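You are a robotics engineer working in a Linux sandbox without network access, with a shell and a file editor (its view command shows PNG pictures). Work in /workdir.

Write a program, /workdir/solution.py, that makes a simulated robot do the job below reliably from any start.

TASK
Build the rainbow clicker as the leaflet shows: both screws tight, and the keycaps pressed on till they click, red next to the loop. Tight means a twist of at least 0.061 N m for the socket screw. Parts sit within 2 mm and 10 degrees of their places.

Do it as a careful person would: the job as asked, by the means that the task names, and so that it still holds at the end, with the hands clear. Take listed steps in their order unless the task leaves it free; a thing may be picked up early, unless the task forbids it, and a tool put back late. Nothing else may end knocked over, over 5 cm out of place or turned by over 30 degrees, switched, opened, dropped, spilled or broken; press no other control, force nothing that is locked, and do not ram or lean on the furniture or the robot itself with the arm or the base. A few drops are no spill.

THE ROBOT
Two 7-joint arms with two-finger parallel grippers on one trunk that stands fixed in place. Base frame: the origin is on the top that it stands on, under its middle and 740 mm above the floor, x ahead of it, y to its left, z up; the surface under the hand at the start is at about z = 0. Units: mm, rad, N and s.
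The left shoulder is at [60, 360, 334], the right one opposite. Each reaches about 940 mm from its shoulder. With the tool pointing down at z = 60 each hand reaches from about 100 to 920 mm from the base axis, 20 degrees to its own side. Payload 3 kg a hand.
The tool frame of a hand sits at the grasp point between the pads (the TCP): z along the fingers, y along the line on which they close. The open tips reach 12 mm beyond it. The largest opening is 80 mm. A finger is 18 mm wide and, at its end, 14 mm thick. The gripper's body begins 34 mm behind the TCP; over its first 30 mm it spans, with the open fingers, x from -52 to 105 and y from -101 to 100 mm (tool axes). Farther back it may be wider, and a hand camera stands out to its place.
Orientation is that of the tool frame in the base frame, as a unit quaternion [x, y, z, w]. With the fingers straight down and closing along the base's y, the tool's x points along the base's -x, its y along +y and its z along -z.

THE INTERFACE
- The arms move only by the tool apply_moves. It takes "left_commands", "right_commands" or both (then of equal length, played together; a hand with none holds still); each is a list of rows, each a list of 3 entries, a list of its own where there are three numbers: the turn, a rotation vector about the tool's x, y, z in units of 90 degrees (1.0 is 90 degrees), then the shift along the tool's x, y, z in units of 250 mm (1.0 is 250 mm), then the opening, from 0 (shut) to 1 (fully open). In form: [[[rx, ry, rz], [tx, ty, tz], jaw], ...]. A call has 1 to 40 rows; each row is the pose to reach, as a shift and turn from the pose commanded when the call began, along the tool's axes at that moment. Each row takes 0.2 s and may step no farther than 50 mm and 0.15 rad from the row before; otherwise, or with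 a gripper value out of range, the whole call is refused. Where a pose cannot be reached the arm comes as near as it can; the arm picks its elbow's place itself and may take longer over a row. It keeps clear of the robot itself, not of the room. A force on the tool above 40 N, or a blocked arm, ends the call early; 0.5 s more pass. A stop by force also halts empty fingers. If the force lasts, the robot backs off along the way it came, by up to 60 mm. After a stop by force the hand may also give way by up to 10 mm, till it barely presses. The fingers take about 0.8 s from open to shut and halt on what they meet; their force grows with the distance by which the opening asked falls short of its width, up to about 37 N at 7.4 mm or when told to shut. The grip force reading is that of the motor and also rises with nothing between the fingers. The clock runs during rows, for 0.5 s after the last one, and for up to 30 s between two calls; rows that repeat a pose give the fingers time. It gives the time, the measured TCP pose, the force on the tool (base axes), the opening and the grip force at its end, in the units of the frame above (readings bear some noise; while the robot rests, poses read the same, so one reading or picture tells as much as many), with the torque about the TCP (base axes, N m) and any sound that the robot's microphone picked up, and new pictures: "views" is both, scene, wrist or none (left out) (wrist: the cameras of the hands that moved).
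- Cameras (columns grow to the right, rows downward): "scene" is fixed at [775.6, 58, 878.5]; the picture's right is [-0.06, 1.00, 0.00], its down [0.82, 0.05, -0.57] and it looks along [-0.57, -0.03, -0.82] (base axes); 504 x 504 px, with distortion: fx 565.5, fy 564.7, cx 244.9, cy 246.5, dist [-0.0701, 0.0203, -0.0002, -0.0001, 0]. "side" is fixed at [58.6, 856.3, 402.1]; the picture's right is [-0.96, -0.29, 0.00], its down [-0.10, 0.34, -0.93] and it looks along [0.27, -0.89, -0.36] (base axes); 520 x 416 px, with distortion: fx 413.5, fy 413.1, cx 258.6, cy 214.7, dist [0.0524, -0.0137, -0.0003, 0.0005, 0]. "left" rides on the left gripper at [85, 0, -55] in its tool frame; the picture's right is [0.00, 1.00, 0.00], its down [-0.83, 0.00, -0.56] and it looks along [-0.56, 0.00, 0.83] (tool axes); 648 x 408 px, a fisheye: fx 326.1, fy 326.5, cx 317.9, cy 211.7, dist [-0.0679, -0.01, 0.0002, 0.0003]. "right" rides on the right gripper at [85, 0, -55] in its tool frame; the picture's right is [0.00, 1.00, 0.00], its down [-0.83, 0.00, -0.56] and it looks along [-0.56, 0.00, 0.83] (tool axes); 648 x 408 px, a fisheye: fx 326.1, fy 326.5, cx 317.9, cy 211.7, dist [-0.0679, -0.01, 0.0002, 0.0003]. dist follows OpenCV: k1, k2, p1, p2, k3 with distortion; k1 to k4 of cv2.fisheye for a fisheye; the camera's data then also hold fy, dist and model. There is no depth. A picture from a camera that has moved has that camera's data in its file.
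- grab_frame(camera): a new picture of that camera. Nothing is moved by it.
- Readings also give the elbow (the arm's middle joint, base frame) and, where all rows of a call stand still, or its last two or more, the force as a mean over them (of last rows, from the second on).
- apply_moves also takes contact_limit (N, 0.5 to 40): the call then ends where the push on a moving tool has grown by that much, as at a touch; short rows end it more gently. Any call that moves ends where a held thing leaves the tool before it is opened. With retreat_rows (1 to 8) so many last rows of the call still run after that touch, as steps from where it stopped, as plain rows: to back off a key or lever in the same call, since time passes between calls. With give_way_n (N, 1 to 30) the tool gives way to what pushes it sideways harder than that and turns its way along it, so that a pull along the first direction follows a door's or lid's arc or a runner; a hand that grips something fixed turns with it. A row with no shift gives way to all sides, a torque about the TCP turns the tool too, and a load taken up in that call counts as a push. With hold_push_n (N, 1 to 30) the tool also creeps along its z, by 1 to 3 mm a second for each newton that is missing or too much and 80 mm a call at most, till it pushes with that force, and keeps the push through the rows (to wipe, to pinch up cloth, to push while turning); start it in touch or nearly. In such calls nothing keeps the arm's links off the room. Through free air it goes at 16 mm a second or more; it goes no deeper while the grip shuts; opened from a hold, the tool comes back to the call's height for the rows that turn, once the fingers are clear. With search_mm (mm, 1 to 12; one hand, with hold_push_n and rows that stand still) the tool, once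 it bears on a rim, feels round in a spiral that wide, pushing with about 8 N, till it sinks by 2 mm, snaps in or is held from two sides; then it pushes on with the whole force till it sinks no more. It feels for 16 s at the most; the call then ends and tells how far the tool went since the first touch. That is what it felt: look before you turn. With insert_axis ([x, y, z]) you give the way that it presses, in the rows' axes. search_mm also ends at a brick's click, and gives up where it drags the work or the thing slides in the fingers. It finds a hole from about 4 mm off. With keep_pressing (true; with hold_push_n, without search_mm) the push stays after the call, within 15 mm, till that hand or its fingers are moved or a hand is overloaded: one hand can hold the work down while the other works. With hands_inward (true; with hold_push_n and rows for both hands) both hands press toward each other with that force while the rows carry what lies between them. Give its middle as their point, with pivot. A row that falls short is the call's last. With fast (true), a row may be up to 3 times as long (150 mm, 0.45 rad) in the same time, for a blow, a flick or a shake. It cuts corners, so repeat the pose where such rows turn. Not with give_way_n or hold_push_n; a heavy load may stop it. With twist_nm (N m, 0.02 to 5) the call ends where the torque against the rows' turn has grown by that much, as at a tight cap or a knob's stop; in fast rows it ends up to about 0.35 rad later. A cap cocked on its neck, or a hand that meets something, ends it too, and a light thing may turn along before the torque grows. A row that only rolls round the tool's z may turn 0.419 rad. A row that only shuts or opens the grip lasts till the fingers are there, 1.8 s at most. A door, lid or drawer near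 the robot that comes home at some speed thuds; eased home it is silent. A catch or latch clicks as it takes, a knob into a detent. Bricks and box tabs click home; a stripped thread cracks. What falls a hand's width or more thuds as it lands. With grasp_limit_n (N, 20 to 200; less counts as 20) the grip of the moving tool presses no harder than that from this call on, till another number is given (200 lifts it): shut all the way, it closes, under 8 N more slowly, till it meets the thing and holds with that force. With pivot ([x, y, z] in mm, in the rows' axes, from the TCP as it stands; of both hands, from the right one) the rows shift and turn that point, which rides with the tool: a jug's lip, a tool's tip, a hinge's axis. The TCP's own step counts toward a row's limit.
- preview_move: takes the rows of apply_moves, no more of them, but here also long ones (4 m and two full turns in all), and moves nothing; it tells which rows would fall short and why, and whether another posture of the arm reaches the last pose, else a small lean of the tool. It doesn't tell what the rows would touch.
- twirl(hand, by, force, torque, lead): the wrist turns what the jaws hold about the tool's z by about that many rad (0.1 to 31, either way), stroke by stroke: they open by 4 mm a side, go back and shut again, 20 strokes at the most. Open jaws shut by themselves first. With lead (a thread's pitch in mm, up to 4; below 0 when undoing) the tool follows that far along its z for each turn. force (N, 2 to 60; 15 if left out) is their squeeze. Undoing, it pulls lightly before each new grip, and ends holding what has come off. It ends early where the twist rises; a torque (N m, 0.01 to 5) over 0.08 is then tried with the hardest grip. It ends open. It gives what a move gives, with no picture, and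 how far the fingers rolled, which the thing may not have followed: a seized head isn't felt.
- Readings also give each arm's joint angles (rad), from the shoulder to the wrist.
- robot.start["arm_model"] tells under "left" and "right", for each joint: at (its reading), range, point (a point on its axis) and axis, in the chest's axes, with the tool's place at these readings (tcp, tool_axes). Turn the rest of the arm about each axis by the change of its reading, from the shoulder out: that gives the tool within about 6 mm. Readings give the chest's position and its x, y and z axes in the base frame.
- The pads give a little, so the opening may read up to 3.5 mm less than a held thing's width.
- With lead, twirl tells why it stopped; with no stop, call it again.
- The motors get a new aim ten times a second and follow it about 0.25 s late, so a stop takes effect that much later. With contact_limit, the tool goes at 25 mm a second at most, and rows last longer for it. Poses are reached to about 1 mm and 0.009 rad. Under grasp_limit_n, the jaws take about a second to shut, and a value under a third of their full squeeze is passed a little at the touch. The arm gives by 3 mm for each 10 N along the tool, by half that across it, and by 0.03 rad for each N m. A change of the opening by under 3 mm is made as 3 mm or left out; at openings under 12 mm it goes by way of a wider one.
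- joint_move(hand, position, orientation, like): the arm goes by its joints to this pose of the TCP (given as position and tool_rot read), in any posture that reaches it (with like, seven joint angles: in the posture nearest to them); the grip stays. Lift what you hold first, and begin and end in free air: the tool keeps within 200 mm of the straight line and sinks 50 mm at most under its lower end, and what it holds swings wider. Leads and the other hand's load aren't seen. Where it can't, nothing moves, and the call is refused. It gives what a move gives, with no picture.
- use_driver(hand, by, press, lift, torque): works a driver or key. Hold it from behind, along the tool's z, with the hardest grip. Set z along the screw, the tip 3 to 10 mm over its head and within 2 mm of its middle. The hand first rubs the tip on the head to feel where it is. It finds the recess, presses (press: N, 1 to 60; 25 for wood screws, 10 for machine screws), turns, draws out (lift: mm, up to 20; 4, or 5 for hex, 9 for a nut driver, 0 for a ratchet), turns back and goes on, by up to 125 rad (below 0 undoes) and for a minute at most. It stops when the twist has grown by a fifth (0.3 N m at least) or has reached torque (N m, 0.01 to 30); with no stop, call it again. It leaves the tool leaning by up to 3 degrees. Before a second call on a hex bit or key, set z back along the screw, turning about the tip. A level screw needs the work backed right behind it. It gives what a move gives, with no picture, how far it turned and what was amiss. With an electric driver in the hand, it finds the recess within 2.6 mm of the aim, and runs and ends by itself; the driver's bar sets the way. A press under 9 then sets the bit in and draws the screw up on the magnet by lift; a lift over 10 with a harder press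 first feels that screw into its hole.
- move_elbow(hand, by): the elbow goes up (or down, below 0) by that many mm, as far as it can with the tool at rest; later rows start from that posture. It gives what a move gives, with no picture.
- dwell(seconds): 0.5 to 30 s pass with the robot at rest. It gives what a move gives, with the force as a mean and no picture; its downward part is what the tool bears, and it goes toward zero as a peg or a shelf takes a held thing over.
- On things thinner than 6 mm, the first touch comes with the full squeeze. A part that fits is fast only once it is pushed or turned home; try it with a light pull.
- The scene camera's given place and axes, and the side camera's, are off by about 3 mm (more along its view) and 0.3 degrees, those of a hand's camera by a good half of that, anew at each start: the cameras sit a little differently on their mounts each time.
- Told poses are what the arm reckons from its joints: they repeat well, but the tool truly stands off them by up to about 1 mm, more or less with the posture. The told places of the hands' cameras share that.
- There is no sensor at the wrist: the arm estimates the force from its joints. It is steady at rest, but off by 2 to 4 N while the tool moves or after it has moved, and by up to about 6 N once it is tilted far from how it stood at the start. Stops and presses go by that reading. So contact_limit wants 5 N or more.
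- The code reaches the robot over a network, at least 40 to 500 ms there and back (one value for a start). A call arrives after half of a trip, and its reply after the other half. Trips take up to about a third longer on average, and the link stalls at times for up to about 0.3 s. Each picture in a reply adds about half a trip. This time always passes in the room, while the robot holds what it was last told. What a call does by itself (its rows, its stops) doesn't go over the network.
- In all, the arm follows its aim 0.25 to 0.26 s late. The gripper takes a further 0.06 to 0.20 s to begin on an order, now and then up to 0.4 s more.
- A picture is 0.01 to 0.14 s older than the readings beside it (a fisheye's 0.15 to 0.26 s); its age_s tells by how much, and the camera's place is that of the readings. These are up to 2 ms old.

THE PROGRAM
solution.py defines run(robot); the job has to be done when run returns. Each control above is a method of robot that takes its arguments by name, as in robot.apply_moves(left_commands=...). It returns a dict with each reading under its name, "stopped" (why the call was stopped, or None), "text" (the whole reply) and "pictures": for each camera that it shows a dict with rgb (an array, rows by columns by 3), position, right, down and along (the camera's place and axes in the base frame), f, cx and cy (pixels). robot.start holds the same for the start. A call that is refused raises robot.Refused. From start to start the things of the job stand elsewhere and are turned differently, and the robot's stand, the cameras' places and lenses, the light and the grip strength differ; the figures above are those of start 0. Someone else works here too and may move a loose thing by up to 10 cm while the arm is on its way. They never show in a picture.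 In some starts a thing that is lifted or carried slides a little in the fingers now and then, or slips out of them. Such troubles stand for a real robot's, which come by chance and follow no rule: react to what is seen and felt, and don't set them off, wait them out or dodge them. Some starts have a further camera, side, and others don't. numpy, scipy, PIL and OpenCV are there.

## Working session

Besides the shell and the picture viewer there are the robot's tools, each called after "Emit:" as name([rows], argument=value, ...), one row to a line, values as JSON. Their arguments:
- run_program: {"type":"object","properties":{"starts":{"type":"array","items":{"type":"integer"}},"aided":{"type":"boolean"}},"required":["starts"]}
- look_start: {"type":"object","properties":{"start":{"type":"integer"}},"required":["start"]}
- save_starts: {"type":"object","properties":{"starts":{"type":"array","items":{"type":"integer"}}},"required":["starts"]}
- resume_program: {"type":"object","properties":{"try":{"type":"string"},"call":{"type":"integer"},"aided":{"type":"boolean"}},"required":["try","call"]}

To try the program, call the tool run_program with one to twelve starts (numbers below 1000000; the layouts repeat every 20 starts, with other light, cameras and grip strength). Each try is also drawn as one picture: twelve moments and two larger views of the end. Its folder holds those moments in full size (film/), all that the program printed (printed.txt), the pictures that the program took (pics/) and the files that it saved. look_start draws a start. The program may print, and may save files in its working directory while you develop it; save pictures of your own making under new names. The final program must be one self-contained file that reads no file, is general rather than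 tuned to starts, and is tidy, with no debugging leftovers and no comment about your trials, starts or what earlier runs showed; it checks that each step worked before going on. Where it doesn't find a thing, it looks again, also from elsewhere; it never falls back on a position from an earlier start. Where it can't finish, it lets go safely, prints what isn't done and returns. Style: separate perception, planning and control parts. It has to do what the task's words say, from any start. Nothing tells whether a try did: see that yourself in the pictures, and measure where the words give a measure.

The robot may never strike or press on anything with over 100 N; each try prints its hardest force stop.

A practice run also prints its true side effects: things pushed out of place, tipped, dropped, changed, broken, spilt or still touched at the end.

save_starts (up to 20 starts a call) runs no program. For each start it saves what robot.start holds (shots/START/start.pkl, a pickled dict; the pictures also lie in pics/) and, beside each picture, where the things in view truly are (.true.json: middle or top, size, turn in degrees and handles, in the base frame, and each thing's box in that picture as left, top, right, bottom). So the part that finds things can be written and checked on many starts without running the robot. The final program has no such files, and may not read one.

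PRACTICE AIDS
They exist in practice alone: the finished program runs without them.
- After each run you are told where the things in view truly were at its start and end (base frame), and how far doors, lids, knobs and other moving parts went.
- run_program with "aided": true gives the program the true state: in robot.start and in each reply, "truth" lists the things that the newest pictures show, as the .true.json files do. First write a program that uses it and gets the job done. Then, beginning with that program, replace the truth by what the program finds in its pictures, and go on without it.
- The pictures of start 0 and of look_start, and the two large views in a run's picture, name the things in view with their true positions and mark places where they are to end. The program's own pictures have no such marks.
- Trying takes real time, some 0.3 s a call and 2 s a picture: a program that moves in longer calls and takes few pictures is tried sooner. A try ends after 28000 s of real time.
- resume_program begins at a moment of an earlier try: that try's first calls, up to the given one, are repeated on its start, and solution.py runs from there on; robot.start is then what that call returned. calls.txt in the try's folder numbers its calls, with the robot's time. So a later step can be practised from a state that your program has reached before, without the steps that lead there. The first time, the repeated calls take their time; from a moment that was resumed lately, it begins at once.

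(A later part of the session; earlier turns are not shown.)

```bash
cd /workdir && cat src/4_planning.py
```

```text
# ======================================================================================
# Planning: the model of the room
# ======================================================================================

BASE = Pose()
SWITCH_FRAMES = lattice([-155, -200, -245], [10, 65], [0])
SCREW_STANDS = lattice([-155, -205], [130], [0])
LITTER, OPEN_AIR, SHOULDER_ROOM = 14.0, 300.0, 146.0
SIDE = {"left": 1, "right": -1}
OTHER = {"left": "right", "right": "left"}


class Boxes:
    """Several boxes, laid out for quick distance checks."""

    def __init__(self, boxes):
        self.p, self.R = np.array([b.pose.p for b in boxes]), np.array([b.pose.R for b in boxes])
        self.half, self.margin = np.array([b.half for b in boxes]), np.array([b.margin for b in boxes])

    def distances(self, points):
        local = np.einsum("nmi,mij->nmj", points[:, None] - self.p, self.R)
        return norm(np.maximum(np.abs(local) - self.half, 0), axis=2) - self.margin

    def gap(self, body, frame, most=20.0):
        """The least room between these boxes and those of a body in a frame; below 0 if they overlap."""
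        centres = frame(body.p)
        near = self.distances(centres) - (norm(body.half, axis=1) + body.margin)[:, None] < most
        theirs, mine = np.nonzero(near)
        if not len(mine):
            return most
        pairs = [(centres[theirs], frame.R @ body.R[theirs], body.half[theirs]),
                 (self.p[mine], self.R[mine], self.half[mine])]
        nearest = [centres[theirs]]
        for p, R, half in pairs[::-1] * 2:
            local = np.clip(np.einsum("ni,nij->nj", nearest[-1] - p, R), -half, half)
            nearest.append(p + np.einsum("nij,nj->ni", R, local))
        first, second = (R.transpose(0, 2, 1) for _, R, _ in pairs)
        axes = unit(np.hstack([first, second, (nearest[-1] - nearest[-2])[:, None],
                               cross(first[:, :, None], second[:, None]).reshape(-1, 9, 3)]) + 1e-7)
        apart = np.abs(np.einsum("nki,ni->nk", axes, pairs[0][0] - pairs[1][0]))
        for _, R, half in pairs:
            apart -= (np.abs(axes @ R) * half[:, None]).sum(2)
        return min(most, (apart.max(1) - body.margin[theirs] - self.margin[mine]).min())


class World:
    """What is known to stand where."""

    def __init__(self, kit, leaflet, cloths):
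        self.kit, self.case, self.parts = kit, kit.shifted(UP * CASE_HEIGHT), []
        self.table = kit.p[2] - MAT_THICKNESS
        self.base_plates = [Box(BASE, (-104, 262 * side, -20), (155, 458 * side, 0)) for side in (-1, 1)]
        self.cloths = cloths
        self.scenery = cloths + [Box(leaflet, (0, -LEAFLET_WIDTH / 2, 0),
                                     (150, LEAFLET_WIDTH / 2, LEAFLET_HEIGHT), 6)]
        self.robot = [Box(BASE, (-22, -22, -20), (22, 22, 25), 32), Box(BASE, (-120, -25, 40), (68, 25, 107), 6),
                      Box(Pose(UP * 107, leaning(np.pi, 17 * DEG)), (0, 0, 0), (0, 0, 700), 26)]
        for side in (-1, 1):
            self.robot += [Box(BASE, (60, 360 * side, 0), (60, 360 * side, 340), 68),
                           Box(BASE, (-95, 265 * side, 0), (60, 455 * side, 40))]
        self.move_kit(kit)

    def move_kit(self, kit):
        """Puts the mat, with all that is on it, somewhere else."""
        for part in self.parts:
            if self.floors[1].distance(part.pose.p) < 16:
                part.pose = kit @ self.kit.inverse @ part.pose
        self.kit, self.holder = kit, kit @ Pose(HOLDER_PLACE)
        self.floors = [Box(BASE, (-2000, -2000, -500), (2000, 2000, self.table)), Box(kit, *MAT)]
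        self.fixtures = ([Box(kit, at - (11, 11, 0), at + (11, 11, 2.5), 0.5) for at in SWITCH_FRAMES]
                         + [Box(kit, at - (5, 5, 0), at + (5, 5, 9), 1.4) for at in SCREW_STANDS]
                         + [Box(kit, (x - 4, 65, 0), (x + 4, 115, 9), 0.5) for x in (-52, 52)]
                         + [Box(kit, (-255, -58, -1), (-165, -38, 0)), Box(kit, (-64, -25, 0), (64, 25, 9), 0.5),
                            Box(kit, (-120, -10, 0), (120, 10, CASE_HEIGHT)),
                            Box(self.holder, (-11, -11, 0), (11, 11, HOLDER_HEIGHT), 1)])

    def move_case(self, case):
        """Takes note of a new measurement of the case; if that is well off, the mat has slid."""
        if apart(case, self.kit) > 3:
            self.move_kit(case.shifted(-UP * CASE_HEIGHT))
        self.case = case
        for part in self.parts:
            if part.seat:
                part.pose = case @ part.seat

    def trim_cloths(self):
        """Takes the cloths to be smaller than they look, so that a part at a hem can be seen and taken."""
        for box in self.cloths:
            box.half = np.maximum(box.half - [30, 30, 0], 0)

    @property
    def surface(self):
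        """How far the top of the clicker's body, as built so far, lies above that of the case."""
        return PLATE_SEAT * len(self.seated(TOP_PLATE))

    @property
    def body(self):
        return Box(self.case, (-104, -19, -CASE_HEIGHT), (104, 19, self.surface))

    def loose(self, kind):
        return [part for part in self.parts if part.kind is kind and part.seat is None and part.held is None]

    def seated(self, kind):
        return [part for part in self.parts if part.kind is kind and part.seat]

    def neighbours(self, part):
        """The other small loose parts that lie close to a part."""
        return [other for kind in STOCK for other in self.loose(kind)
                if other is not part and norm(other.place - part.place) < 55]

    def floor(self, points, more=()):
        """The height of the table, the mat, the clicker or some more boxes at some places."""
        height = np.full(np.shape(points)[:-1], self.table)
        for box in [*self.floors[1:], self.body, *more]:
            over = (np.abs(box.pose.inverse(points))[..., :2] < box.half[:2]).all(-1)
            height = np.where(over, np.maximum(height, box.pose.p[2] + box.half[2]), height)
        return height

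    def blinds(self, kind, paint):
        """Boxes round the known things that could be taken for a part by this paint."""
        boxes = self.scenery + self.robot + (self.fixtures if paint not in PAINTS else [])
        alike = {"stem": ("stem", "blue"), "blue": ("stem", "blue")}.get(paint, [paint])
        for part in self.parts:
            if part.held is None and (part.seat or (part.kind is not kind and part.kind.width > kind.width)):
                solids = zip(part.kind.boxes(part.pose, 1 if part.measured else 3), part.kind.shape.solids)
                boxes += [box for box, (own, _) in solids if own in alike or paint not in PAINTS]
        return boxes

    def swallows(self, kind, pose):
        corners = pose(kind.middle + 0.85 * (kind.corners - kind.middle))
        return (corners[:, 2] < self.floor(corners) - 0.5).any()

    def bears(self, kind, pose, floor):
        """Whether a part can lie in this pose on a floor of that height."""
        return abs(self.floor(pose(kind.middle)) - floor) < 0.1 and not self.swallows(kind, pose)

    def props(self, kind, pose):
        """Whether a part in this pose touches two things that could hold it up."""
        others = [part for part in self.parts if part.kind is kind and norm(part.place - pose(kind.middle)) < 8]
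        body = Boxes(kind.boxes(BASE))
        near = [box for box in self.floors + self.obstacles(others) if box.distance(pose(kind.corners)).min() < 20]
        return sum(Boxes([box]).gap(body, pose) < 1.5 for box in near) >= 2 and not self.swallows(kind, pose)

    def uneven(self, place):
        """Whether there is a step or a fixture near a place that a part could lean on."""
        heights = self.floor(place + ring(16, 0))
        return np.ptp(heights) > 1.5 or any(box.distance(place) < 16 for box in self.fixtures + self.scenery)

    def obstacles(self, but=()):
        """Boxes round all that stands on the table. A screwdriver not seen elsewhere is taken to be at home."""
        boxes = self.scenery + self.robot + self.fixtures + [self.body]
        if not any(part.kind is DRIVER and (part.held or part.measured) for part in [*self.parts, *but]):
            boxes += DRIVER.boxes(self.holder, 4)
        for part in self.parts:
            if part.held is None and part not in but:
                boxes += part.kind.boxes(part.pose, 0.3 if part.seat else 1 if part.measured else 4)
        return boxes

    def hidden(self, eye, points, boxes=None):
        return np.any([box.hides(eye, points) for box in boxes or self.scenery + self.robot], 0)


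# ======================================================================================
# Planning: arms and routes
# ======================================================================================

# The middles of the camera and of the palm's ends and centre.
HAND_POINTS = np.array([(77, 0, -76), (0, -58, -76), (0, 0, -76), (0, 58, -76)])
# Short and long moves of the shoulder and the elbow in all directions.
JOINT_STEPS = np.vstack([size * unit(lattice(*[(-1, 0, 1)] * 4, [0], [0], [0])) for size in (0.12, 0.3, 0.6, 1.0)])


class Chain:
    """The joints of one arm."""

    def __init__(self, model, chest):
        self.zero = np.array(model["at"])
        self.low, self.high = np.array(model["range"]).T
        self.points, self.axes = chest(model["point"]), unit(model["axis"] @ chest.R.T)
        self.tool = chest @ Pose(model["tcp"], turn(turn_vector(np.transpose(model["tool_axes"]))))

    def forward(self, joints):
        """The tool's pose, and a point and the direction of each joint's axis."""
        R, p, points, axes = np.eye(3), np.zeros(3), [], []
        for point, axis, angle in zip(self.points, self.axes, joints - self.zero):
            points.append(R @ point + p)
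            axes.append(R @ axis)
            R = R @ turn(axis * angle)
            p = points[-1] - R @ point
        return Pose(p, R) @ self.tool, np.array(points), np.array(axes)

    def spare(self, joints):
        """How far the joint that is nearest to a limit stands from it."""
        return np.minimum(joints - self.low, self.high - joints).min()

    def height(self, joints):
        """How high the hand is, or the room that the wrist needs below it."""
        tool, points, _ = self.forward(joints)
        return min(tool.p[2], points[4, 2] - 160)

    def fold_gap(self, joints):
        """How far the wrist and the hand are from where the robot stops them short of their own shoulder."""
        tool, points, axes = self.forward(joints)
        wrist = [tool(-240 * UP), points[4] + 57 * axes[5], points[4] - 57 * axes[5]]
        offsets = np.vstack([*wrist, tool(HAND_POINTS)]) - points[1]
        return norm(offsets - np.outer(np.clip(offsets @ axes[1], -83, 83), axes[1]), axis=1).min() - 120

    def strain(self, joints):
        """How awkward a posture is: a twisted or straight wrist, a stretched or folded arm, a joint near its limit."""
        return (25 * ramp(abs(joints[4]), 0.6, 1.6) + 12 * ramp(abs(joints[5]), 0.4, 0.1) + 4 * abs(joints[2])
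                + 30 * ramp(joints[3], 2.1, 0.8) + 40 * ramp(self.fold_gap(joints), 30, 0)
                + np.interp(self.spare(joints), (0.03, 0.12, 0.3), (45, 6, 0)))

    def swivel(self, joints):
        """How far the elbow stands out of the upright plane through the shoulder and the wrist."""
        _, points, _ = self.forward(joints)
        return abs((points[3] - points[0]) @ unit(cross(UP, points[4] - points[0])))

    def solve(self, target, joints, steps=8, easing=0):
        """Joints near the given ones that reach the target, or None.

        In the first `easing` steps the elbow also moves to keep joints off their limits.
        """
        for step in range(steps):
            tool, points, axes = self.forward(joints)
            error = np.r_[(target.p - tool.p) / 300, cv2.Rodrigues(target.R @ tool.R.T)[0][:, 0]]
            if step >= easing and norm(error) < 2e-3:
                return joints
            jacobian = np.vstack([cross(axes, tool.p - points).T / 300, axes.T])
            inverse = jacobian.T @ np.linalg.inv(jacobian @ jacobian.T + 1e-3 * np.eye(6))
            change = inverse @ error
            if step < easing:
                wish = ramp(joints - self.low, 0.5, 0) - ramp(self.high - joints, 0.5, 0)
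                wish[2] -= 0.3 * joints[2]
                change += 0.4 * (wish - inverse @ (jacobian @ wish))
            joints = np.clip(joints + change / max(1, norm(change) / 0.6), self.low, self.high)
        return None

    def follow(self, poses, joints):
        """The joints along a run of close poses, or None if one of them comes to a limit."""
        track, least = [], min(0.03, self.spare(joints) - 0.02)
        for pose in poses:
            reached = self.solve(pose, joints)
            if reached is None or self.spare(reached) < least or np.abs(reached - joints).max() > 0.6:
                return None
            track.append(joints := reached)
        return track

    def postures(self, target):
        """Ways to reach a pose: with the wrist behind the hand and, near the shoulder, beyond it."""
        out = target([0, 0, -207]) - self.points[0]
        if norm(out) > 805:
            return
        aim = np.arctan2(out[1], out[0]) * np.sign(self.axes[0, 2])
        wrists = [(0.0, 0.6)] + ([(2.5, -0.3), (-2.5, -0.3), (1.4, 0.3), (-1.4, 0.3)] if norm(out[:2]) < 320 else [])
        for roll, bend in wrists:
            seed = np.array([aim, 0.2, 0.0, 2.5, roll, bend, -0.8])
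            tool, _, axes = self.forward(seed)
            spin = turn_vector(target.R @ tool.R.T @ turn(swing(target.R[:, 2], tool.R[:, 2])))
            seed[6] += spin @ target.R[:, 2] * (axes[6] @ tool.R[:, 2])
            joints = self.solve(target, seed, steps=24, easing=16)
            if joints is not None and self.spare(joints) > 0.04:
                yield joints

    def balls(self, joints):
        """Centres and radii of balls that cover the arm from the hand to the shoulder."""
        tool, points, _ = self.forward(joints)
        centres = np.vstack([tool([[0, 0, -135], [0, 0, -205]]), np.linspace(points[4], points[3], 6),
                             np.linspace(points[2], points[1], 4)])
        return centres, np.r_[55, 60, 65, [75] * 9]


@lru_cache(maxsize=None)
def hand_body(opening, kind=None, held=None):
    """The boxes of a hand, and of the part that it holds, in the tool's frame."""
    camera = Pose(CAMERA_PLACE, turn([0, -34 * DEG, 0]))
    return Boxes(finger_boxes(BASE, opening) + (kind.boxes(held) if kind else []) + [
        palm_box(BASE), Box(BASE, (-32, -101, -110), (32, 101, -60), 1),
        Box(BASE, (-52, -25, -79), (-27, 25, -45), 0.5), Box(BASE, (20, -12, -100), (88, 12, -68), 1),
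        Box(camera, (-8, -14, -25), (19.5, 14, -3), 1)])


@lru_cache(maxsize=None)
def hand_outline(opening):
    """The outermost points of the fingers, the camera, the palm and the block behind it."""
    return np.vstack([box.points() for box in finger_boxes(BASE, opening)] + [
        lattice([109], [-12, 0, 12], [-69]), lattice([96], [-12, 0, 12], [-50]),
        lattice([-11, 11], [-100, 100], [-38, -104]), lattice([-22, 22], np.linspace(-93, 93, 9), [-48, -104]),
        lattice([-52], [-18, 18], [-45, -100, -151])])


def from_base(points):
    """The level way from the axis of the nearer arm's base to some points."""
    return (points - np.where(points[..., 1:2] > 0, [65.7, 353.6, 0], [65.7, -353.6, 0])) * [1, 1, 0]


def base_gap(tool, opening=24):
    """How far a hand is from where the robot stops it short of an arm's base."""
    points = tool(hand_outline(round(opening)))
    radii = np.interp(points[:, 2], (22, 33, 146, 160, 200), (83, 97, 97, 88, 78))
    return (norm(from_base(points), axis=1) - radii).min()


def between(start, end, long_way=False, reach=45.0, twist=0.14):
    """Close poses from one tool pose up to another. The long way turns round the other way."""
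    leans = [swing(-UP, pose.R[:, 2]) for pose in (start, end)]
    first, last = (turn(-lean) @ pose.R for lean, pose in zip(leans, (start, end)))
    yaw = Pose(R=last @ first.T).yaw
    yaw -= long_way * np.copysign(2 * np.pi, yaw)
    count = int(max(norm(end.p - start.p) / reach, (abs(yaw) + norm(leans[1] - leans[0])) / twist)) + 1
    return [Pose(start.p + (end.p - start.p) * share,
                 turn(leans[0] + (leans[1] - leans[0]) * share) @ turn(UP * yaw * share) @ first)
            for share in np.arange(1, count + 1) / count]


def raised(pose, height):
    return pose.shifted(UP * max(0.0, height - pose.p[2]))


def inward(pose, way):
    """A pose moved toward the middle of the table, by that much at most."""
    shift = ([400, 0, 0] - pose.p) * [1, 1, 0]
    return pose.shifted(shift * min(1, way / (norm(shift) + 1e-9)))


def parking(hand):
    return Pose([380, 540 * SIDE[hand], 430], tool_axes(0))


@dataclass(eq=False)
class Option:
    """One way to do something: a hand goes to the first of the poses, then on through the others."""
    cost: float
    hand: str
    poses: list
    opening: float = None


@dataclass(eq=False)
class Route:
    """Legs of close poses, then postures that the arm goes to by its joints."""
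    legs: list
    postures: tuple = ()


class Planner:
    """Finds ways for one arm through the world while the other is parked."""

    def __init__(self, chains, world):
        self.chains, self.world = chains, world
        self.parked, self.usual = {}, {hand: next(chain.postures(parking(hand))) for hand, chain in chains.items()}
        for hand, chain in chains.items():
            centres, radii = chain.balls(self.usual[hand])
            self.parked[hand] = [Box(BASE, c, c, r) for c, r in zip(centres, [*radii[:-1], SHOULDER_ROOM])]
            self.parked[hand] += [Box(BASE, centres[-1], centres[-1] - UP * 180, 84),
                                  Box(parking(hand), (-52, -101, -110), (113, 101, 12), 10)]

    def room(self, hand, but=(), litter=0.0):
        """What is in a hand's way, with the floors raised by the height of `litter` that nobody has seen."""
        floors = [box.moved(Pose(UP * litter)) for box in self.world.floors]
        return Boxes(floors + self.world.obstacles(but) + self.parked[OTHER[hand]])

    def track(self, hand, poses, joints, room, leeway=0.0):
        """The joints along a run of close poses, if the arm's links get through it freely."""
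        track = min(map(base_gap, poses)) > min(0, base_gap(poses[0])) - 1 and self.chains[hand].follow(poses, joints)
        if track and all(self.link_gap(hand, step, room) >= leeway for step in track):
            return track
        return None

    def link_gap(self, hand, joints, room):
        centres, radii = self.chains[hand].balls(joints)
        return min(self.chains[hand].fold_gap(joints), *(room.distances(centres[:7]).min(1) - radii[:7]))

    @staticmethod
    def clears(poses, ends, body, room):
        """Whether a hand keeps its distance along some poses. Near the ends, as much as it has there will do."""
        ends = [(end.p, room.gap(body, end) - 0.5) for end in ends]
        return all(room.gap(body, pose, 10) >= min(10, *(gap + 0.1 * norm(pose.p - end) for end, gap in ends))
                   for pose in poses)

    @staticmethod
    def onward(poses):
        return [poses[0]] + [p for a, b in zip(poses, poses[1:]) for p in between(a, b, twist=0.3)]

    def postures(self, hand, poses):
        """The postures from which an arm can go through the poses."""
        if min(map(base_gap, poses)) < 1.5:
            return
        room = self.room(hand)
        for joints in self.chains[hand].postures(poses[0]):
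            if self.track(hand, self.onward(poses), joints, room) is not None:
                yield joints

    def detours(self, hand, start, goal):
        """Corners of ways from the start to the goal, lowest first."""
        yield []
        lowest = max(start.p[2], goal.p[2])
        heights = [lowest + 1] + [h for h in (100, 160, 240, 340, 430) if h > lowest + 20]
        for height in heights:
            yield [raised(start, height), raised(goal, height)]
        for height in [h for h in heights if h > 150]:
            ends = [raised(inward(pose, 100), height) for pose in (start, goal)]
            yield ends
            for axes in (goal.R, start.R, tool_axes(0)):
                yield [ends[0], Pose([400, 100 * SIDE[hand], height], axes), ends[1]]

    def trace(self, hand, stops, joints, body, room, long_way=False, posture=None):
        """The legs between some stops and the joints at the last, if the arm gets there freely and near a posture."""
        spans = [(a, b, long_way and index == max(0, len(stops) - 3))
                 for index, (a, b) in enumerate(zip(stops, stops[1:]))]
        path = stops[:1] + [pose for span in spans for pose in between(*span, twist=0.3)]
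        track = self.track(hand, path, joints, room, min(0, self.link_gap(hand, joints, room)) - 3)
        if not track or (posture is not None and np.abs(track[-1] - posture)[3:].max() > 1.1):
            return None
        poses = (pose for span in spans for pose in between(*span, reach=15))
        if not self.clears(poses, (stops[0], stops[-1]), body, room):
            return None
        return [between(*span) for span in spans], track[-1]

    def passable(self, hand, postures, body, room):
        """Whether an arm gets freely from each of some postures to the next by its joints."""
        steps = np.vstack([np.linspace(a, b, int(np.abs(b - a)[:6].max() / 0.06) + 8)
                           for a, b in zip(postures, postures[1:])])
        leeway = min(0, self.link_gap(hand, steps[0], room)) - 3
        poses = (self.chains[hand].forward(step)[0] for step in steps)
        return (self.clears(poses, [next(poses)], body, room)
                and all(self.link_gap(hand, step, room) > leeway for step in steps[::-2]))

    def routes(self, option, posture, start, joints, body):
        """Free routes to an option's first pose, from which the arm can go on through the others."""
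        hand, goal = option.hand, option.poses[0]
        room = self.room(hand, litter=LITTER)
        for corners, long_way in itertools.product(self.detours(hand, start, goal), (False, True)):
            way = self.trace(hand, [start, *corners, goal], joints, body, room, long_way, posture)
            if way and self.track(hand, self.onward(option.poses), way[1], self.room(hand), -3):
                yield Route(way[0])

    def unfolding(self, hand, joints, body, room, height):
        """Postures from a given one on that gain height and room, up to one with the hand at a height; or None."""
        chain, postures = self.chains[hand], [joints]

        def gain(posture):
            return (min(chain.height(posture), height) + 2 * min(chain.fold_gap(posture), 60)
                    - 20 * norm(posture - postures[-1]))

        while chain.height(postures[-1]) < height - 30:
            steps = sorted((step for step in postures[-1] + JOINT_STEPS if chain.spare(step) > 0.01), key=gain)[:-60:-1]
            postures.append(next((step for step in steps if self.passable(hand, [postures[-1], step], body, room)), None))
            if postures[-1] is None or len(postures) > 5:
                return None
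        return postures

    def ascents(self, hand, pose, joints, body, room):
        """Routes up into the open air. Where a straight lift falls short, the arm unfolds for the rest."""
        tops = [raised(inward(pose, way), OPEN_AIR) for way in (0, 160)]
        lifts = [pose.shifted(UP * rise) for rise in (100, 60, 25)] + [pose @ Pose(-UP * 80), pose]
        for corner in tops + lifts:
            way = self.trace(hand, [pose, corner], joints, body, room)
            for height in (OPEN_AIR, OPEN_AIR + 120) if way else ():
                postures = self.unfolding(hand, way[1], body, room, height)
                if postures:
                    yield Route(way[0], postures)

    def changes(self, option, posture, start, joints, body):
        """Routes that rise into the open air and come down in the posture for the option's first pose.

        Near the shoulder the wrist has no room to turn over, so these also lead by way of the parking place.
        """
        hand = option.hand
        room = self.room(hand, litter=LITTER)
        falls = list(itertools.islice(self.ascents(hand, option.poses[0], posture, body, room), 4))
        for rise in self.ascents(hand, start, joints, body, room) if falls else ():
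            for detour, fall in itertools.product(([], [self.usual[hand]]), falls):
                if self.passable(hand, [rise.postures[-1], *detour, fall.postures[-1]], body, room):
                    yield Route(rise.legs, rise.postures[1:] + detour + fall.postures[::-1])
                    break
```

```bash
cd /workdir && cat src/5_handling.py src/6_control.py
```

```text
# ======================================================================================
# Planning: looks, grasps and where to put things
# ======================================================================================

RELEASE_TILTS = np.array([0, 15, -15, 30, -29, 44]) * DEG
GRASP_TILTS = np.r_[RELEASE_TILTS, np.array([48, 52, 57, 60]) * DEG]


def stroke_angle(sixths):
    """The turn that takes a screw on by so many sixths of a turn, with the play of the key in its socket."""
    return (60 * sixths + 9) * DEG


def spins(kind):
    """The turns about its own axis under which a part stays the same."""
    return [Pose(R=leaning(angle)) for angle in np.linspace(0, 2 * np.pi, kind.faces or 18, endpoint=False)]


def closing_lines(part, wanted=None):
    """Directions along which the fingers can close on a part, each with a cost and the point to close on."""
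    kind, pose, axis = part.kind, part.pose, part.pose.R[:, 2]
    if kind.faces or (wanted is None and abs(axis[2]) > 0.9):
        across = [(pose @ spin).R[:, 1] for spin in spins(kind)]
    else:
        across = np.outer((1, -1), unit(cross(axis, UP if wanted is None else cross(axis, wanted))))
    return [(0, line, pose(kind.waist)) for line in across] + [(30, sign * axis, part.place) for sign in (1, -1)]


def squeezed(kind, held):
    """A part's pose in the hand once the fingers have centred it and turned it square to them."""
    sideways = np.array([0.0, 1.0, 0.0])
    _, line, point = max(closing_lines(Part(kind, held), sideways), key=lambda entry: entry[1] @ sideways)
    return Pose(point * [1, 0, 1], turn(swing(line, sideways))) @ held.shifted(-point)


def landing(kind, tilt):
    """The cost of letting go of a part at a tilt, with the work that then remains, and the tilt it will rest at."""
    rests = kind.rests[kind is DRIVER:]
    fall, rest = min((abs(tilt / DEG - rest), rest) for rest in rests)
    return (1 if kind.faces else 0.4) * (fall + 2 * max(fall - 25, 0) + 120 * rests.index(rest)), rest


def release_costs(kind, axis):
    """For each tilt of the hand, the cost of letting go of a part whose axis lies so in it."""
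    return np.array([landing(kind, np.arccos(np.clip(axis @ (np.sin(tilt), 0, -np.cos(tilt)), -1, 1)))[0]
                     for tilt in RELEASE_TILTS])


def stances(part, skews=(0,)):
    """Tool poses that have a part between the pads, each with the cost of taking it so and laying it down."""
    for cost, line, point in closing_lines(part):
        slope, yaw = np.arcsin(np.clip(line[2], -1, 1)), np.arctan2(-line[0], line[1])
        rolls = np.unique(np.round(np.clip(slope, -0.4, 0.4) * np.array([0, 0.5, 1]), 1))
        for skew, roll, tilt in lattice(skews, rolls, GRASP_TILTS):
            askew = np.hypot(skew, slope - roll)
            if askew < 0.85:
                axes = turn(UP * (yaw + skew)) @ turn([roll, 0, 0]) @ tool_axes(0, tilt)
                on_pad = np.array([-11.5 * tilt, 0, FINGERTIP]) - 10 * np.array([-np.sin(tilt), 0, np.cos(tilt)])
                tool = Pose(point - axes @ on_pad, axes)
                gripped = squeezed(part.kind, tool.inverse @ part.pose).R[:, 2]
                yield (cost + 60 * askew + 100 * max(0, askew - 0.5) + 6 * abs(tilt) + 150 * max(0, tilt - 45 * DEG)
                       + release_costs(part.kind, gripped).min()), tool


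class Handling:
    """Works out the options for seeing, taking and putting down parts."""

    def __init__(self, planner):
        self.planner, self.world = planner, planner.world
        self.failures, self.handicaps = [], dict.fromkeys(HANDS, 0)

    def doubt(self, tool):
        """The extra cost of a tool pose that has failed before."""
        return 30 * sum(norm(tool.p - failed.p) < 10 and (tool.R * failed.R).sum() > 2.85 for failed in self.failures)

    def looks(self, point, earlier=(), but=(), tilts=(15, 30, 45, 0, 60, -15)):
        """Options for seeing a point from close by, and from another side than the earlier views."""
        obstacles = self.world.obstacles(but)
        floors = [box.moved(Pose(UP * LITTER)) for box in self.world.floors]
        room, body = Boxes(floors + self.world.obstacles()), hand_body(80)
        obstacles = [box for box in obstacles if box.distance(point) > 3]
        found = []
        for yaw, tilt, far, aside in lattice(np.arange(0, 360, 30), tilts, [1, 1.4, 2], [0, -45, 45]):
            axes = tool_axes(yaw * DEG, tilt * DEG)
            sight = axes @ np.array([-65, aside, 110]) * far
            pose = Pose(point - sight - axes @ CAMERA_PLACE, axes)
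            apart = min([norm(swing(unit(sight), unit(point - view.camera.p))) for view in earlier], default=1)
            slant = norm(swing(unit(sight), -UP))
            cost = 40 * (far - 1) + 90 * ramp(apart, 0.85, 0.2) + 50 * ramp(slant, 0.6, 1.2) + 5 * slant
            if base_gap(pose, 80) > 4 and room.gap(body, pose, 12) >= 12:
                found.append((cost + 60 * ramp(pose.p[0], 60, -30) + self.doubt(pose), pose))
        eyes = np.reshape([pose(CAMERA_PLACE) for _, pose in found], (-1, 3))
        return [Option(cost + 100 * blind, hand, [pose], 80.0) for hand in HANDS
                for (cost, pose), blind in zip(found, self.world.hidden(point, eyes, obstacles))]

    def overviews(self, hand, yaw, tilt):
        """Options for seeing the case and the top plate together."""
        loads = [(part.kind, part.held) for part in self.world.parts if part.held]
        room, body = self.planner.room(hand, litter=LITTER * len(loads)), hand_body(80, *sum(loads, ()))
        for aside, far, along in lattice([0, -0.3, 0.3], [180, 220, 270], [0, -60, 60]):
            axes = tool_axes(yaw + aside, tilt)
            pose = Pose(self.world.kit([along, 45, 16]) - axes @ (CAMERA_PLACE + far * unit([-1.0, 0, 2])), axes)
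            if room.gap(body, pose) > 15:
                yield Option(30 * abs(aside) + 0.2 * far + 0.1 * abs(along), hand, [pose], 80.0)

    def touches(self, point, hands, opening):
        """Options for setting the fingertips down on a point of the clicker."""
        for hand, quarter in itertools.product(hands, range(4)):
            tool = Pose(point + UP * FINGERTIP, tool_axes(self.world.case.yaw + quarter * np.pi / 2))
            yield Option(10 * (quarter % 2), hand, [tool.shifted(UP * 25), tool], opening)

    @staticmethod
    def hover(part, grasp, opening):
        """The pose from which a hand comes down to a grasp, aslant where an arm's base is in the way; or None."""
        back, top = unit(UP - grasp.R[:, 1] * grasp.R[2, 1]), part.pose(part.kind.corners)[:, 2].max()
        for slant in (0, 15, 30):
            above = grasp.shifted(back * (top + 26 - grasp.p[2]) - slant * grasp.R[:, 2])
            if all(base_gap(pose, opening) > 2 for pose in [grasp, *between(grasp, above, reach=6)]):
                return above
        return None

    def approach(self, part, tool, room, rise=0.0):
        """A way down to a grasp, which may be raised by up to `rise`: cost, poses and opening, or None."""
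        across = tool.inverse(part.pose(part.kind.corners))[:, 1]
        span, shut = 2 * np.abs(across).max(), np.ptp(across)
        back = unit(UP - tool.R[:, 1] * tool.R[2, 1])
        least = 0.7 if rise else -0.5
        for play, cost in ((12, 0), (6, 12)):
            if span + play > 80:
                continue
            bodies = [hand_body(round(opening)) for opening in np.linspace(span + play, shut, 3)]
            risen = 0.0
            while risen <= rise:
                grasp = tool.shifted(back * risen)
                gap = min(room.gap(body, grasp, 4) for body in bodies)
                if gap >= least:
                    above = self.hover(part, grasp, span + play)
                    if above and all(room.gap(bodies[0], pose, 1) > 0.5 for pose in between(grasp, above, reach=6)):
                        return cost + 1.5 * risen + 2 * (4 - gap) + self.doubt(grasp), [above, grasp], span + play
                    break
                risen += np.clip(least + 0.05 - gap, 0.3, 3)
        return None

    def final_grasps(self, part, fees):
        """Options for taking a part in a hold in which it is built in. `fees` has the cost of each hand and hold."""
        room = Boxes(self.world.floors + self.world.obstacles([part]))
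        for hold in part.kind.holds:
            tools = [part.pose @ spin @ hold.inverse for spin in spins(part.kind)]
            if not part.kind.faces:
                tools = [min(tools, key=lambda tool: tool.R[2, 2])]
            for cost, *way in filter(None, (self.approach(part, tool, room) for tool in tools)):
                yield from (Option(cost + fees[hand, hold] - min(fees.values()), hand, *way)
                            for hand in HANDS if (hand, hold) in fees)

    def interim_grasps(self, part):
        """Options for taking a part in order to lay it down where it is easier to get, the likeliest first.

        Where there is little room, the part lies toward the pads' edges, or one finger rakes it in.
        """
        room, size = Boxes(self.world.floors + self.world.obstacles([part])), part.kind.width
        shifts = lattice((5.5 + size / 4) * np.array([0, -0.4, 0.4, -0.7, 0.7, -1, 1]), [0, -14, 14, -24, 24], [0])
        extras = 300 / size * (shifts[:, 0] / shifts[:, 0].max()) ** 2 + 2 * np.abs(shifts[:, 1])
        trials = [(cost + extra, tool.shifted(tool.levelled().R @ shift))
                  for cost, tool in stances(part, np.arange(-45, 46, 15) * DEG) for shift, extra in zip(shifts, extras)]
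        for cost, tool in sorted(trials, key=lambda trial: trial[0] + self.doubt(trial[1])):
            raked = tool(tool.inverse(part.place) * [1, 0, 1])
            level = self.world.floor(raked) == self.world.floor(part.place)
            way = level and base_gap(tool) > 0 and self.approach(part, tool, room, rise=11)
            if not way:
                continue
            extra, poses, opening = way
            overhang = np.abs(poses[1].inverse(part.place) - UP * (FINGERTIP - 9))[[0, 2]].max() - 5.5
            taken = Part(part.kind, None, held=squeezed(part.kind, poses[1].inverse @ part.pose))
            for hand in HANDS:
                if overhang < 0.45 * size and next(self.planner.postures(hand, poses), None) is not None:
                    fee = min(self.least_cost(self.homings(hand, taken, 0)), 250) if part.kind is DRIVER else 0
                    yield Option(100 + cost + extra + 12 * max(0, overhang) + fee, hand, poses, opening)

    def shoves(self, part):
        """Options for pushing the mat by its near edge, so that a part on it comes away from an arm's base."""
        kit, room = self.world.kit, Boxes(self.world.floors + self.world.obstacles())
        side = np.sign(kit.inverse(part.place)[0])
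        for along, quarter, hand in itertools.product(range(0, 181, 20), range(4), HANDS):
            place = kit([side * along, MAT[0][1] - (20, 14)[quarter % 2], FINGERTIP + 2 - MAT_THICKNESS])
            tool = Pose(place, tool_axes(kit.yaw + quarter * np.pi / 2))
            poses = [tool.shifted(UP * 35), tool, tool.shifted(30 * kit.R[:, 1])]
            if all(room.gap(hand_body(1), pose, 2) > 1.5 for pose in between(*poses[:2], reach=10)):
                yield Option(self.doubt(tool) - 0.2 * along, hand, poses, 1.0)

    def least_cost(self, options):
        """The cost, with that of the arm's posture, of the best option that can be reached."""
        least = np.inf
        for option in sorted(options, key=lambda option: option.cost):
            if option.cost < least - 5:
                strains = map(self.planner.chains[option.hand].strain, self.planner.postures(option.hand, option.poses))
                least = min(least, option.cost + min(strains, default=np.inf))
        return least

    def fees(self, kind, tasks):
        """What a part's task costs, for each hand and hold that can do it."""
        fees = {(hand, hold): self.least_cost(tasks(hand, Part(kind, None, held=hold))) + self.handicaps[hand] + extra
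                for hand in HANDS for hold, extra in zip(kind.holds, (0, 50, 55))}
        return {way: fee for way, fee in fees.items() if fee < np.inf}

    def clearings(self, part, count=10):
        """Level free places to lay a part down, each with a cost."""
        places = lattice(np.arange(150, 480, 15), np.arange(-360, 361, 15), [0])
        places[:, 2] = self.world.floor(places)
        radius = norm(part.kind.corners - part.kind.middle, axis=1).max()
        room = Boxes(self.world.obstacles([part])).distances(places + 8 * UP).min(1) - radius
        level = np.ptp(self.world.floor(places[:, None] + ring(min(radius, 40) + 16, 0)), axis=1) < 0.1
        costs = norm((places - [350, 0, 0]) * [0.07, 0.02, 0], axis=1) + 0.4 * np.maximum(0, 45 - room)
        costs[~level | (room < 10)] = np.inf
        for _ in range(count):
            best = costs.argmin()
            if costs[best] < np.inf:
                yield costs[best], places[best]
                costs[norm(places - places[best], axis=1) < 60] = np.inf

    def releases(self, hand, part, opening, fees):
        """Options for laying a held part down so that a hand can then take it in its final hold."""
        kind, room = part.kind, self.planner.room(hand)
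        body, empty = hand_body(opening + 10, kind, part.held), hand_body(opening + 10)
        costs = release_costs(kind, part.held.R[:, 2]) + 6 * np.abs(RELEASE_TILTS)
        for (cost, place), yaw in itertools.product(self.clearings(part), np.arange(0, 360, 30) * DEG):
            onward = {}
            for index in np.argsort(costs)[:3]:
                axes = tool_axes(yaw, RELEASE_TILTS[index]) @ part.held.R
                pose = kind.standing(kind.posed(place, axes), place[2] + 0.7)
                tool = pose @ part.held.inverse
                drop = max(0.0, 1.0 - room.gap(empty, tool, 1))
                poses = [tool.shifted(UP * (drop + 30)), tool.shifted(UP * drop)]
                if drop < 10 and min(room.gap(body, step, 1) for step in between(*poses, reach=10)) > 0.3:
                    rest = landing(kind, pose.tilt)[1]
                    if rest not in onward:
                        onward[rest] = self.regrasp_cost(kind, pose, rest, place[2], fees)
                    yield Option(cost + costs[index] + 2 * drop + onward[rest] + self.doubt(poses[1]), hand, poses)

    def regrasp_cost(self, kind, pose, rest, floor, fees):
        """What the next grasp will cost once a part let go in this pose has come to rest at a tilt."""
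        heading = np.arctan2(pose.R[1, 2], pose.R[0, 2])
        axes = leaning(heading, rest * DEG)
        if rest % 180 == 0:
            axes = turn(swing(pose.R[:, 2], axes[:, 2])) @ pose.R
        part = Part(kind, kind.standing(kind.posed(pose(kind.middle), axes), floor))
        if rest == kind.rests[0]:
            return min(self.least_cost(self.final_grasps(part, fees)), 200)
        room, tools = Boxes(self.world.floors + self.world.obstacles()), list(stances(part))
< truncated lines 249-257 >
... self.planner.room(hand, [part, *small]), hand_body(round(part.kind.width + 8))
        for spin in spins(part.kind):
            tool = self.world.case @ seat @ spin @ part.held.inverse
            poses = [tool.shifted(UP * hover), tool]
            gap = min(room.gap(body, pose, 3) for pose in between(*poses, reach=8))
            crosswise = abs(tool.R[:, 1] @ self.world.case.R[:, 0]) * (part.kind.faces == 4)
            if gap > -0.6:
                yield Option(25 * crosswise - 3 * gap + self.doubt(tool), hand, poses)

    def homings(self, hand, part, fuss=100):
        """Options for putting the held plate or screwdriver back. It costs `fuss` more if not turned as it was."""
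        home, hover = self.world.kit @ Pose(PLATE_REST), 30
        if part.kind is DRIVER:
            home, hover = self.world.holder, HOLDER_HEIGHT + 26
        for option in self.placings(self.world.case.inverse @ home, hover, hand, part):
            option.cost += fuss * (norm(home.twist_to(option.poses[1] @ part.held)[3:]) > 0.1)
            yield option

    def strokes(self, socket, hand, driver):
        """Options for turning a screw: down into its socket, then round clockwise as far as the wrist allows."""
        room, body = self.planner.room(hand, self.world.loose(DRIVER)), hand_body(round(DRIVER.width))
        tip = self.world.case(socket)
        for yaw, steps in lattice(np.arange(0, 360, 15) * DEG, [4, 3, 2, 1]):
            angles = np.linspace(0, stroke_angle(steps), int(steps) + 1)
            poses = [Pose(tip, leaning(yaw - angle)) @ driver.held.inverse for angle in angles]
            if all(base_gap(pose) > 2 and room.gap(body, pose) > 15 for pose in self.planner.onward(poses)):
                yield Option(130 / steps + self.doubt(poses[0]), hand, [poses[0].shifted(UP * 26)] + poses)


# ======================================================================================
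# Control
# ======================================================================================

class Setback(Exception):
    """A step did not work out; it may when tried anew."""
    weight = 1  # how much of the patience for a step it uses up


class Lost(Setback):
    """A part is nowhere to be seen."""
    weight = 5


class NoWay(Setback):
    """The arms cannot get to a pose."""
    weight = 2


class Bump(Setback):
    """An arm has met something on its way."""


class BadHold(Setback):
    """A part does not sit in the fingers as it should."""


class Arm:
    """Commands to one arm, and its newest readings."""

    def __init__(self, robot, hand):
        self.robot, self.hand, self.reply = robot, hand, robot.start
        self.opening = min(80.0, self.width)
        self.load = None
        self.clicked = False  # whether a keycap was heard to click since this was last reset
        self.mount, self.gains = np.zeros(6), np.ones(3, np.float32)

    def reading(self, name):
        return np.array(self.reply[f"{self.hand}_{name}"], float)

    @property
    def pose(self):
        return Pose(self.reading("position"), Rotation.from_quat(self.reading("tool_rot")).as_matrix())

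    @property
    def joints(self):
        return self.reading("joint angles")

    @property
    def width(self):
        return float(self.reading("grip_width"))

    @property
    def lowest(self):
        """The height of the fingers' lowest corner."""
        return min(box.points()[:, 2].min() for box in finger_boxes(self.pose, self.width))

    def rows(self, steps):
        """Poses in the frame of the pose last commanded, as rows whose turns run on without a jump."""
        rows, last = [], np.zeros(3)
        for step in steps:
            vector = turn_vector(step.R)
            last = min((vector + k * 2 * np.pi * unit(vector) for k in (0, -1, 1)), key=lambda v: norm(v - last))
            rows.append([(last / (90 * DEG)).tolist(), (step.p / 250).tolist(), self.opening / 80])
        return {f"{self.hand}_commands": rows}

    def play(self, steps, **options):
        self.reply = self.robot.apply_moves(**self.rows(steps), **options)
        self.clicked |= any(sound in str(self.reply.get("heard")) for sound in ("snap", "click"))
        return self.reply["stopped"]

    def run(self, poses, **options):
        """Goes through close poses in free air."""
        origin = self.pose
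        while poses:
            steps = [origin.inverse @ pose for pose in poses[:40]]
            steps = list(itertools.takewhile(lambda step: norm(turn_vector(step.R)) < 3, steps))
            stopped = self.play(steps, **options)
            if stopped:
                raise Bump(f"the {self.hand} arm was stopped: {stopped}")
            origin, poses = poses[len(steps) - 1], poses[len(steps):]
        miss = self.pose.twist_to(origin)
        if norm(miss[:3]) > 8 or norm(miss[3:]) > 0.08:
            raise NoWay(f"the {self.hand} arm fell short")

    def follow(self, legs):
        """Goes along legs, resting at the corners; an empty hand turns twice as fast."""
        poses = []
        for leg in legs:
            brisk = self.load is None and norm(leg[-1].p - leg[0].p) < 25 * len(leg)
            poses += poses[-1:] + (leg[::-2][::-1] if brisk else leg)
        self.run(poses, fast=self.load is None)

    def move(self, target, reach=45.0):
        self.run(between(self.pose, target, reach=reach))

    def settle(self, target, tolerance=0.3):
        """Goes to a pose, slowly at the end, and takes out what friction leaves of the error at the load's tip."""
        way, tip = target.p - self.pose.p, self.load.held.p if self.load else np.zeros(3)
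        near = target.shifted(-way * min(1, 3.9 / (norm(way) + 1e-9)))
        self.run(between(self.pose, near, reach=5) + between(near, target, reach=1.4), contact_limit=22)
        for _ in range(4):
            miss, skew = target(tip) - self.pose(tip), self.pose.twist_to(target)[3:]
            skew *= np.abs(skew) > 0.012
            if np.abs(miss * [1, 1, 0.6]).max() <= tolerance and not skew.any():
                break
            self.play([Pose(tip).nudged(0.7 * np.r_[miss @ self.pose.R, skew]) @ Pose(-tip)])

    def nudge(self, shift, pace=8.0, **options):
        """Shifts the commanded pose, whatever the tool bears on."""
        count = int(norm(shift) / pace) + 1
        return self.play([Pose(shift @ self.pose.R * k / count) for k in range(1, count + 1)], **options)

    def press(self, depth):
        """Pushes down lightly by that much and takes back what the tool did not go."""
        goal = self.pose.p[2] - depth
        if not self.nudge(-UP * depth, pace=max(1.5, depth / 12), contact_limit=20):
            self.ease(goal)

    def ease(self, commanded):
        """Takes the load off a tool that was sent down to a height and did not get there."""
        stuck = self.pose.p[2] - commanded
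        if stuck > 0.9:
            self.nudge(UP * (stuck - 0.6), pace=4.0)

    def feel_round(self):
        """Bears down lightly and circles till the load sinks off the rim that it stands on."""
        self.play([BASE] * 2, hold_push_n=8, search_mm=2.5, insert_axis=(-UP @ self.pose.R).tolist())

    def press_till_click(self):
        """Pushes down harder and harder, up to about 35 N."""
        commanded = self.pose.p[2]
        for step in (3, 2, 2, 2, 1.5, 1.5, 1.5, 1.5):
            if self.clicked or norm(self.reading("contact_force")) > 32:
                break
            commanded -= step
            if self.nudge(-UP * step, pace=1.5):
                return
        self.ease(commanded)

    def spin(self, tip, angles, rises=0.0, **options):
        """Turns the tool clockwise about the upright line through a point of its frame, a row to each angle."""
        down = -UP @ self.pose.R
        steps = [Pose(tip - down * rise, turn(down * angle)) @ Pose(-tip) for angle, rise in np.broadcast(angles, rises)]
        stopped = self.play(steps, fast=True, **options)
        if stopped and "torque" not in stopped:
            raise Bump(f"the {self.hand} arm was stopped: {stopped}")
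        return bool(stopped)

    def turned_from(self, pose):
        """How far the tool is turned clockwise from a pose, as seen from above."""
        return (pose.yaw - self.pose.yaw + 0.5) % (2 * np.pi) - 0.5

    def change_posture(self, target, posture):
        try:
            self.reply = self.robot.joint_move(hand=self.hand, position=target.p.tolist(), like=posture.tolist(),
                                               orientation=Rotation.from_matrix(target.R).as_quat().tolist())
        except self.robot.Refused:
            return False
        if self.reply["stopped"]:
            raise Bump(f"the {self.hand} arm was stopped: {self.reply['stopped']}")
        return True

    def raise_elbow(self):
        with suppress(self.robot.Refused):
            self.reply = self.robot.move_elbow(hand=self.hand, by=150)

    def can_pass(self, poses):
        """Asks the robot whether its own joints and links let the tool through these poses."""
        origin = self.pose.inverse
        steps = [origin @ pose for pose in poses[::-(len(poses) // 20 + 1)][::-1]]
        try:
            reply = self.robot.preview_move(**self.rows(steps))
        except self.robot.Refused:
            return False
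        return f"{self.hand} hand would fall short" not in reply

    def grip(self, opening):
        self.opening = opening
        self.play([BASE])

    def look(self):
        self.play([BASE], views="wrist")
        return self.corrected(View(self.reply["pictures"][self.hand], self.hand, self.pose, self.width))

    def corrected(self, view):
        view.correct(self.mount, self.gains)
        return view


class Pilot:
    """Takes the arms to where the planner's options begin, one arm at a time."""

    def __init__(self, arms, planner, active):
        self.arms, self.planner, self.active = arms, planner, active
        self.latest = []  # the poses of the option last set out for
        self.trail = []  # where the active arm has stopped since it was parked

    def effort(self, option):
        arm, goal = self.arms[option.hand], option.poses[0]
        twist = arm.pose.twist_to(goal)
        return (option.cost + 2 * norm(twist[3:]) + 0.005 * norm(twist[:3])
                + 0.11 * max(0, -SIDE[option.hand] * goal.p[1]) + 10 * (self.active == OTHER[option.hand]))

    def take(self, options, what, limit=np.inf):
        """Goes to the first pose of the best option that can be reached; gives that option and its arm."""
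        if self.active and self.planner.chains[self.active].swivel(self.arms[self.active].joints) > 150:
            self.arms[self.active].raise_elbow()
        order = itertools.count()
        queue = sorted((self.effort(option), next(order), option, None, False)
                       for option in options if self.arms[OTHER[option.hand]].load is None)
        while queue and queue[0][0] < limit:
            cost, _, option, posture, anew = heapq.heappop(queue)
            if posture is None:
                for posture, anew in itertools.product(self.planner.postures(option.hand, option.poses), (0, 1)):
                    extra = self.planner.chains[option.hand].strain(posture) + 12 * anew
                    heapq.heappush(queue, (cost + extra, next(order), option, posture, anew))
                continue
            with suppress(NoWay):
                self.latest = option.poses
                if (not anew or self.change_posture(option, posture)) and self.travel(option, posture):
                    self.trail.append(option.poses[0])
                    return option, self.arms[option.hand]
        raise NoWay(f"found no way to {what}")

    def clear_fingers(self, arm, opening):
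        """Raises an empty hand till its fingers are free to move to another opening."""
        room = self.planner.room(arm.hand)
        bodies = [hand_body(round(width)) for width in np.linspace(arm.width, opening, 4)]
        for rise in range(0, 121, 15):
            if all(room.gap(body, arm.pose.shifted(UP * rise), 3) >= 3 for body in bodies):
                return rise and arm.nudge(UP * rise, pace=15)

    def plans(self, finder, option, posture):
        arm = self.arms[option.hand]
        if arm.load:
            body = hand_body(arm.width, arm.load.kind, arm.load.held)
        else:
            body = hand_body(option.opening or arm.opening)
            self.clear_fingers(arm, option.opening or arm.opening)
        for route in finder(option, posture, arm.pose, arm.joints, body):
            if self.active == OTHER[option.hand]:
                self.park()
            yield route

    def set_out(self, arm, option, route):
        self.active = option.hand
        if arm.load is None:
            arm.opening = option.opening or arm.opening
        arm.follow(route.legs)
        return all(self.assume(arm, posture) for posture in route.postures)

    def travel(self, option, posture):
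        arm = self.arms[option.hand]
        for route in itertools.islice(self.plans(self.planner.routes, option, posture), 3):
            if arm.can_pass(sum(route.legs, []) + self.planner.onward(option.poses)):
                return self.set_out(arm, option, route)
        return False

    def change_posture(self, option, posture):
        arm = self.arms[option.hand]
        for route in self.plans(self.planner.changes, option, posture):
            if norm(arm.pose.p - route.legs[-1][-1].p) < 10 or arm.can_pass(sum(route.legs, [])):
                return self.set_out(arm, option, route)
        return False

    def assume(self, arm, posture):
        """Takes an arm to a posture in short moves of its joints, and in still shorter ones if the robot refuses."""
        chain = self.planner.chains[arm.hand]
        for stride in (0.7, 0.35, 0.17):
            change = np.abs(posture - arm.joints)
            count = int(max(*change[:6], change[6] / 2) / stride) + (change.max() > 0.08)
            if all(arm.change_posture(chain.forward(step)[0], step)
                   for step in np.linspace(arm.joints, posture, count + 1)[1:]):
                return True
        return False

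    def park(self):
        """Takes the arm that is out back to its side and usual posture, if need be by the way that it came."""
        if self.active is None:
            return
        arm, target, usual = self.arms[self.active], parking(self.active), self.planner.usual[self.active]
        stops = [Option(200 * index, arm.hand, [pose]) for index, pose in enumerate([target, *self.trail[-5:-1]])]
        while stops:
            try:
                stops = stops[:stops.index(self.take(stops, "park")[0])]
            except NoWay:
                raise Setback(f"the {arm.hand} arm cannot get out of the way") from None
        if np.abs(arm.joints - usual).max() > 0.3:
            arm.change_posture(target, usual)
        self.active, self.trail = None, []
```

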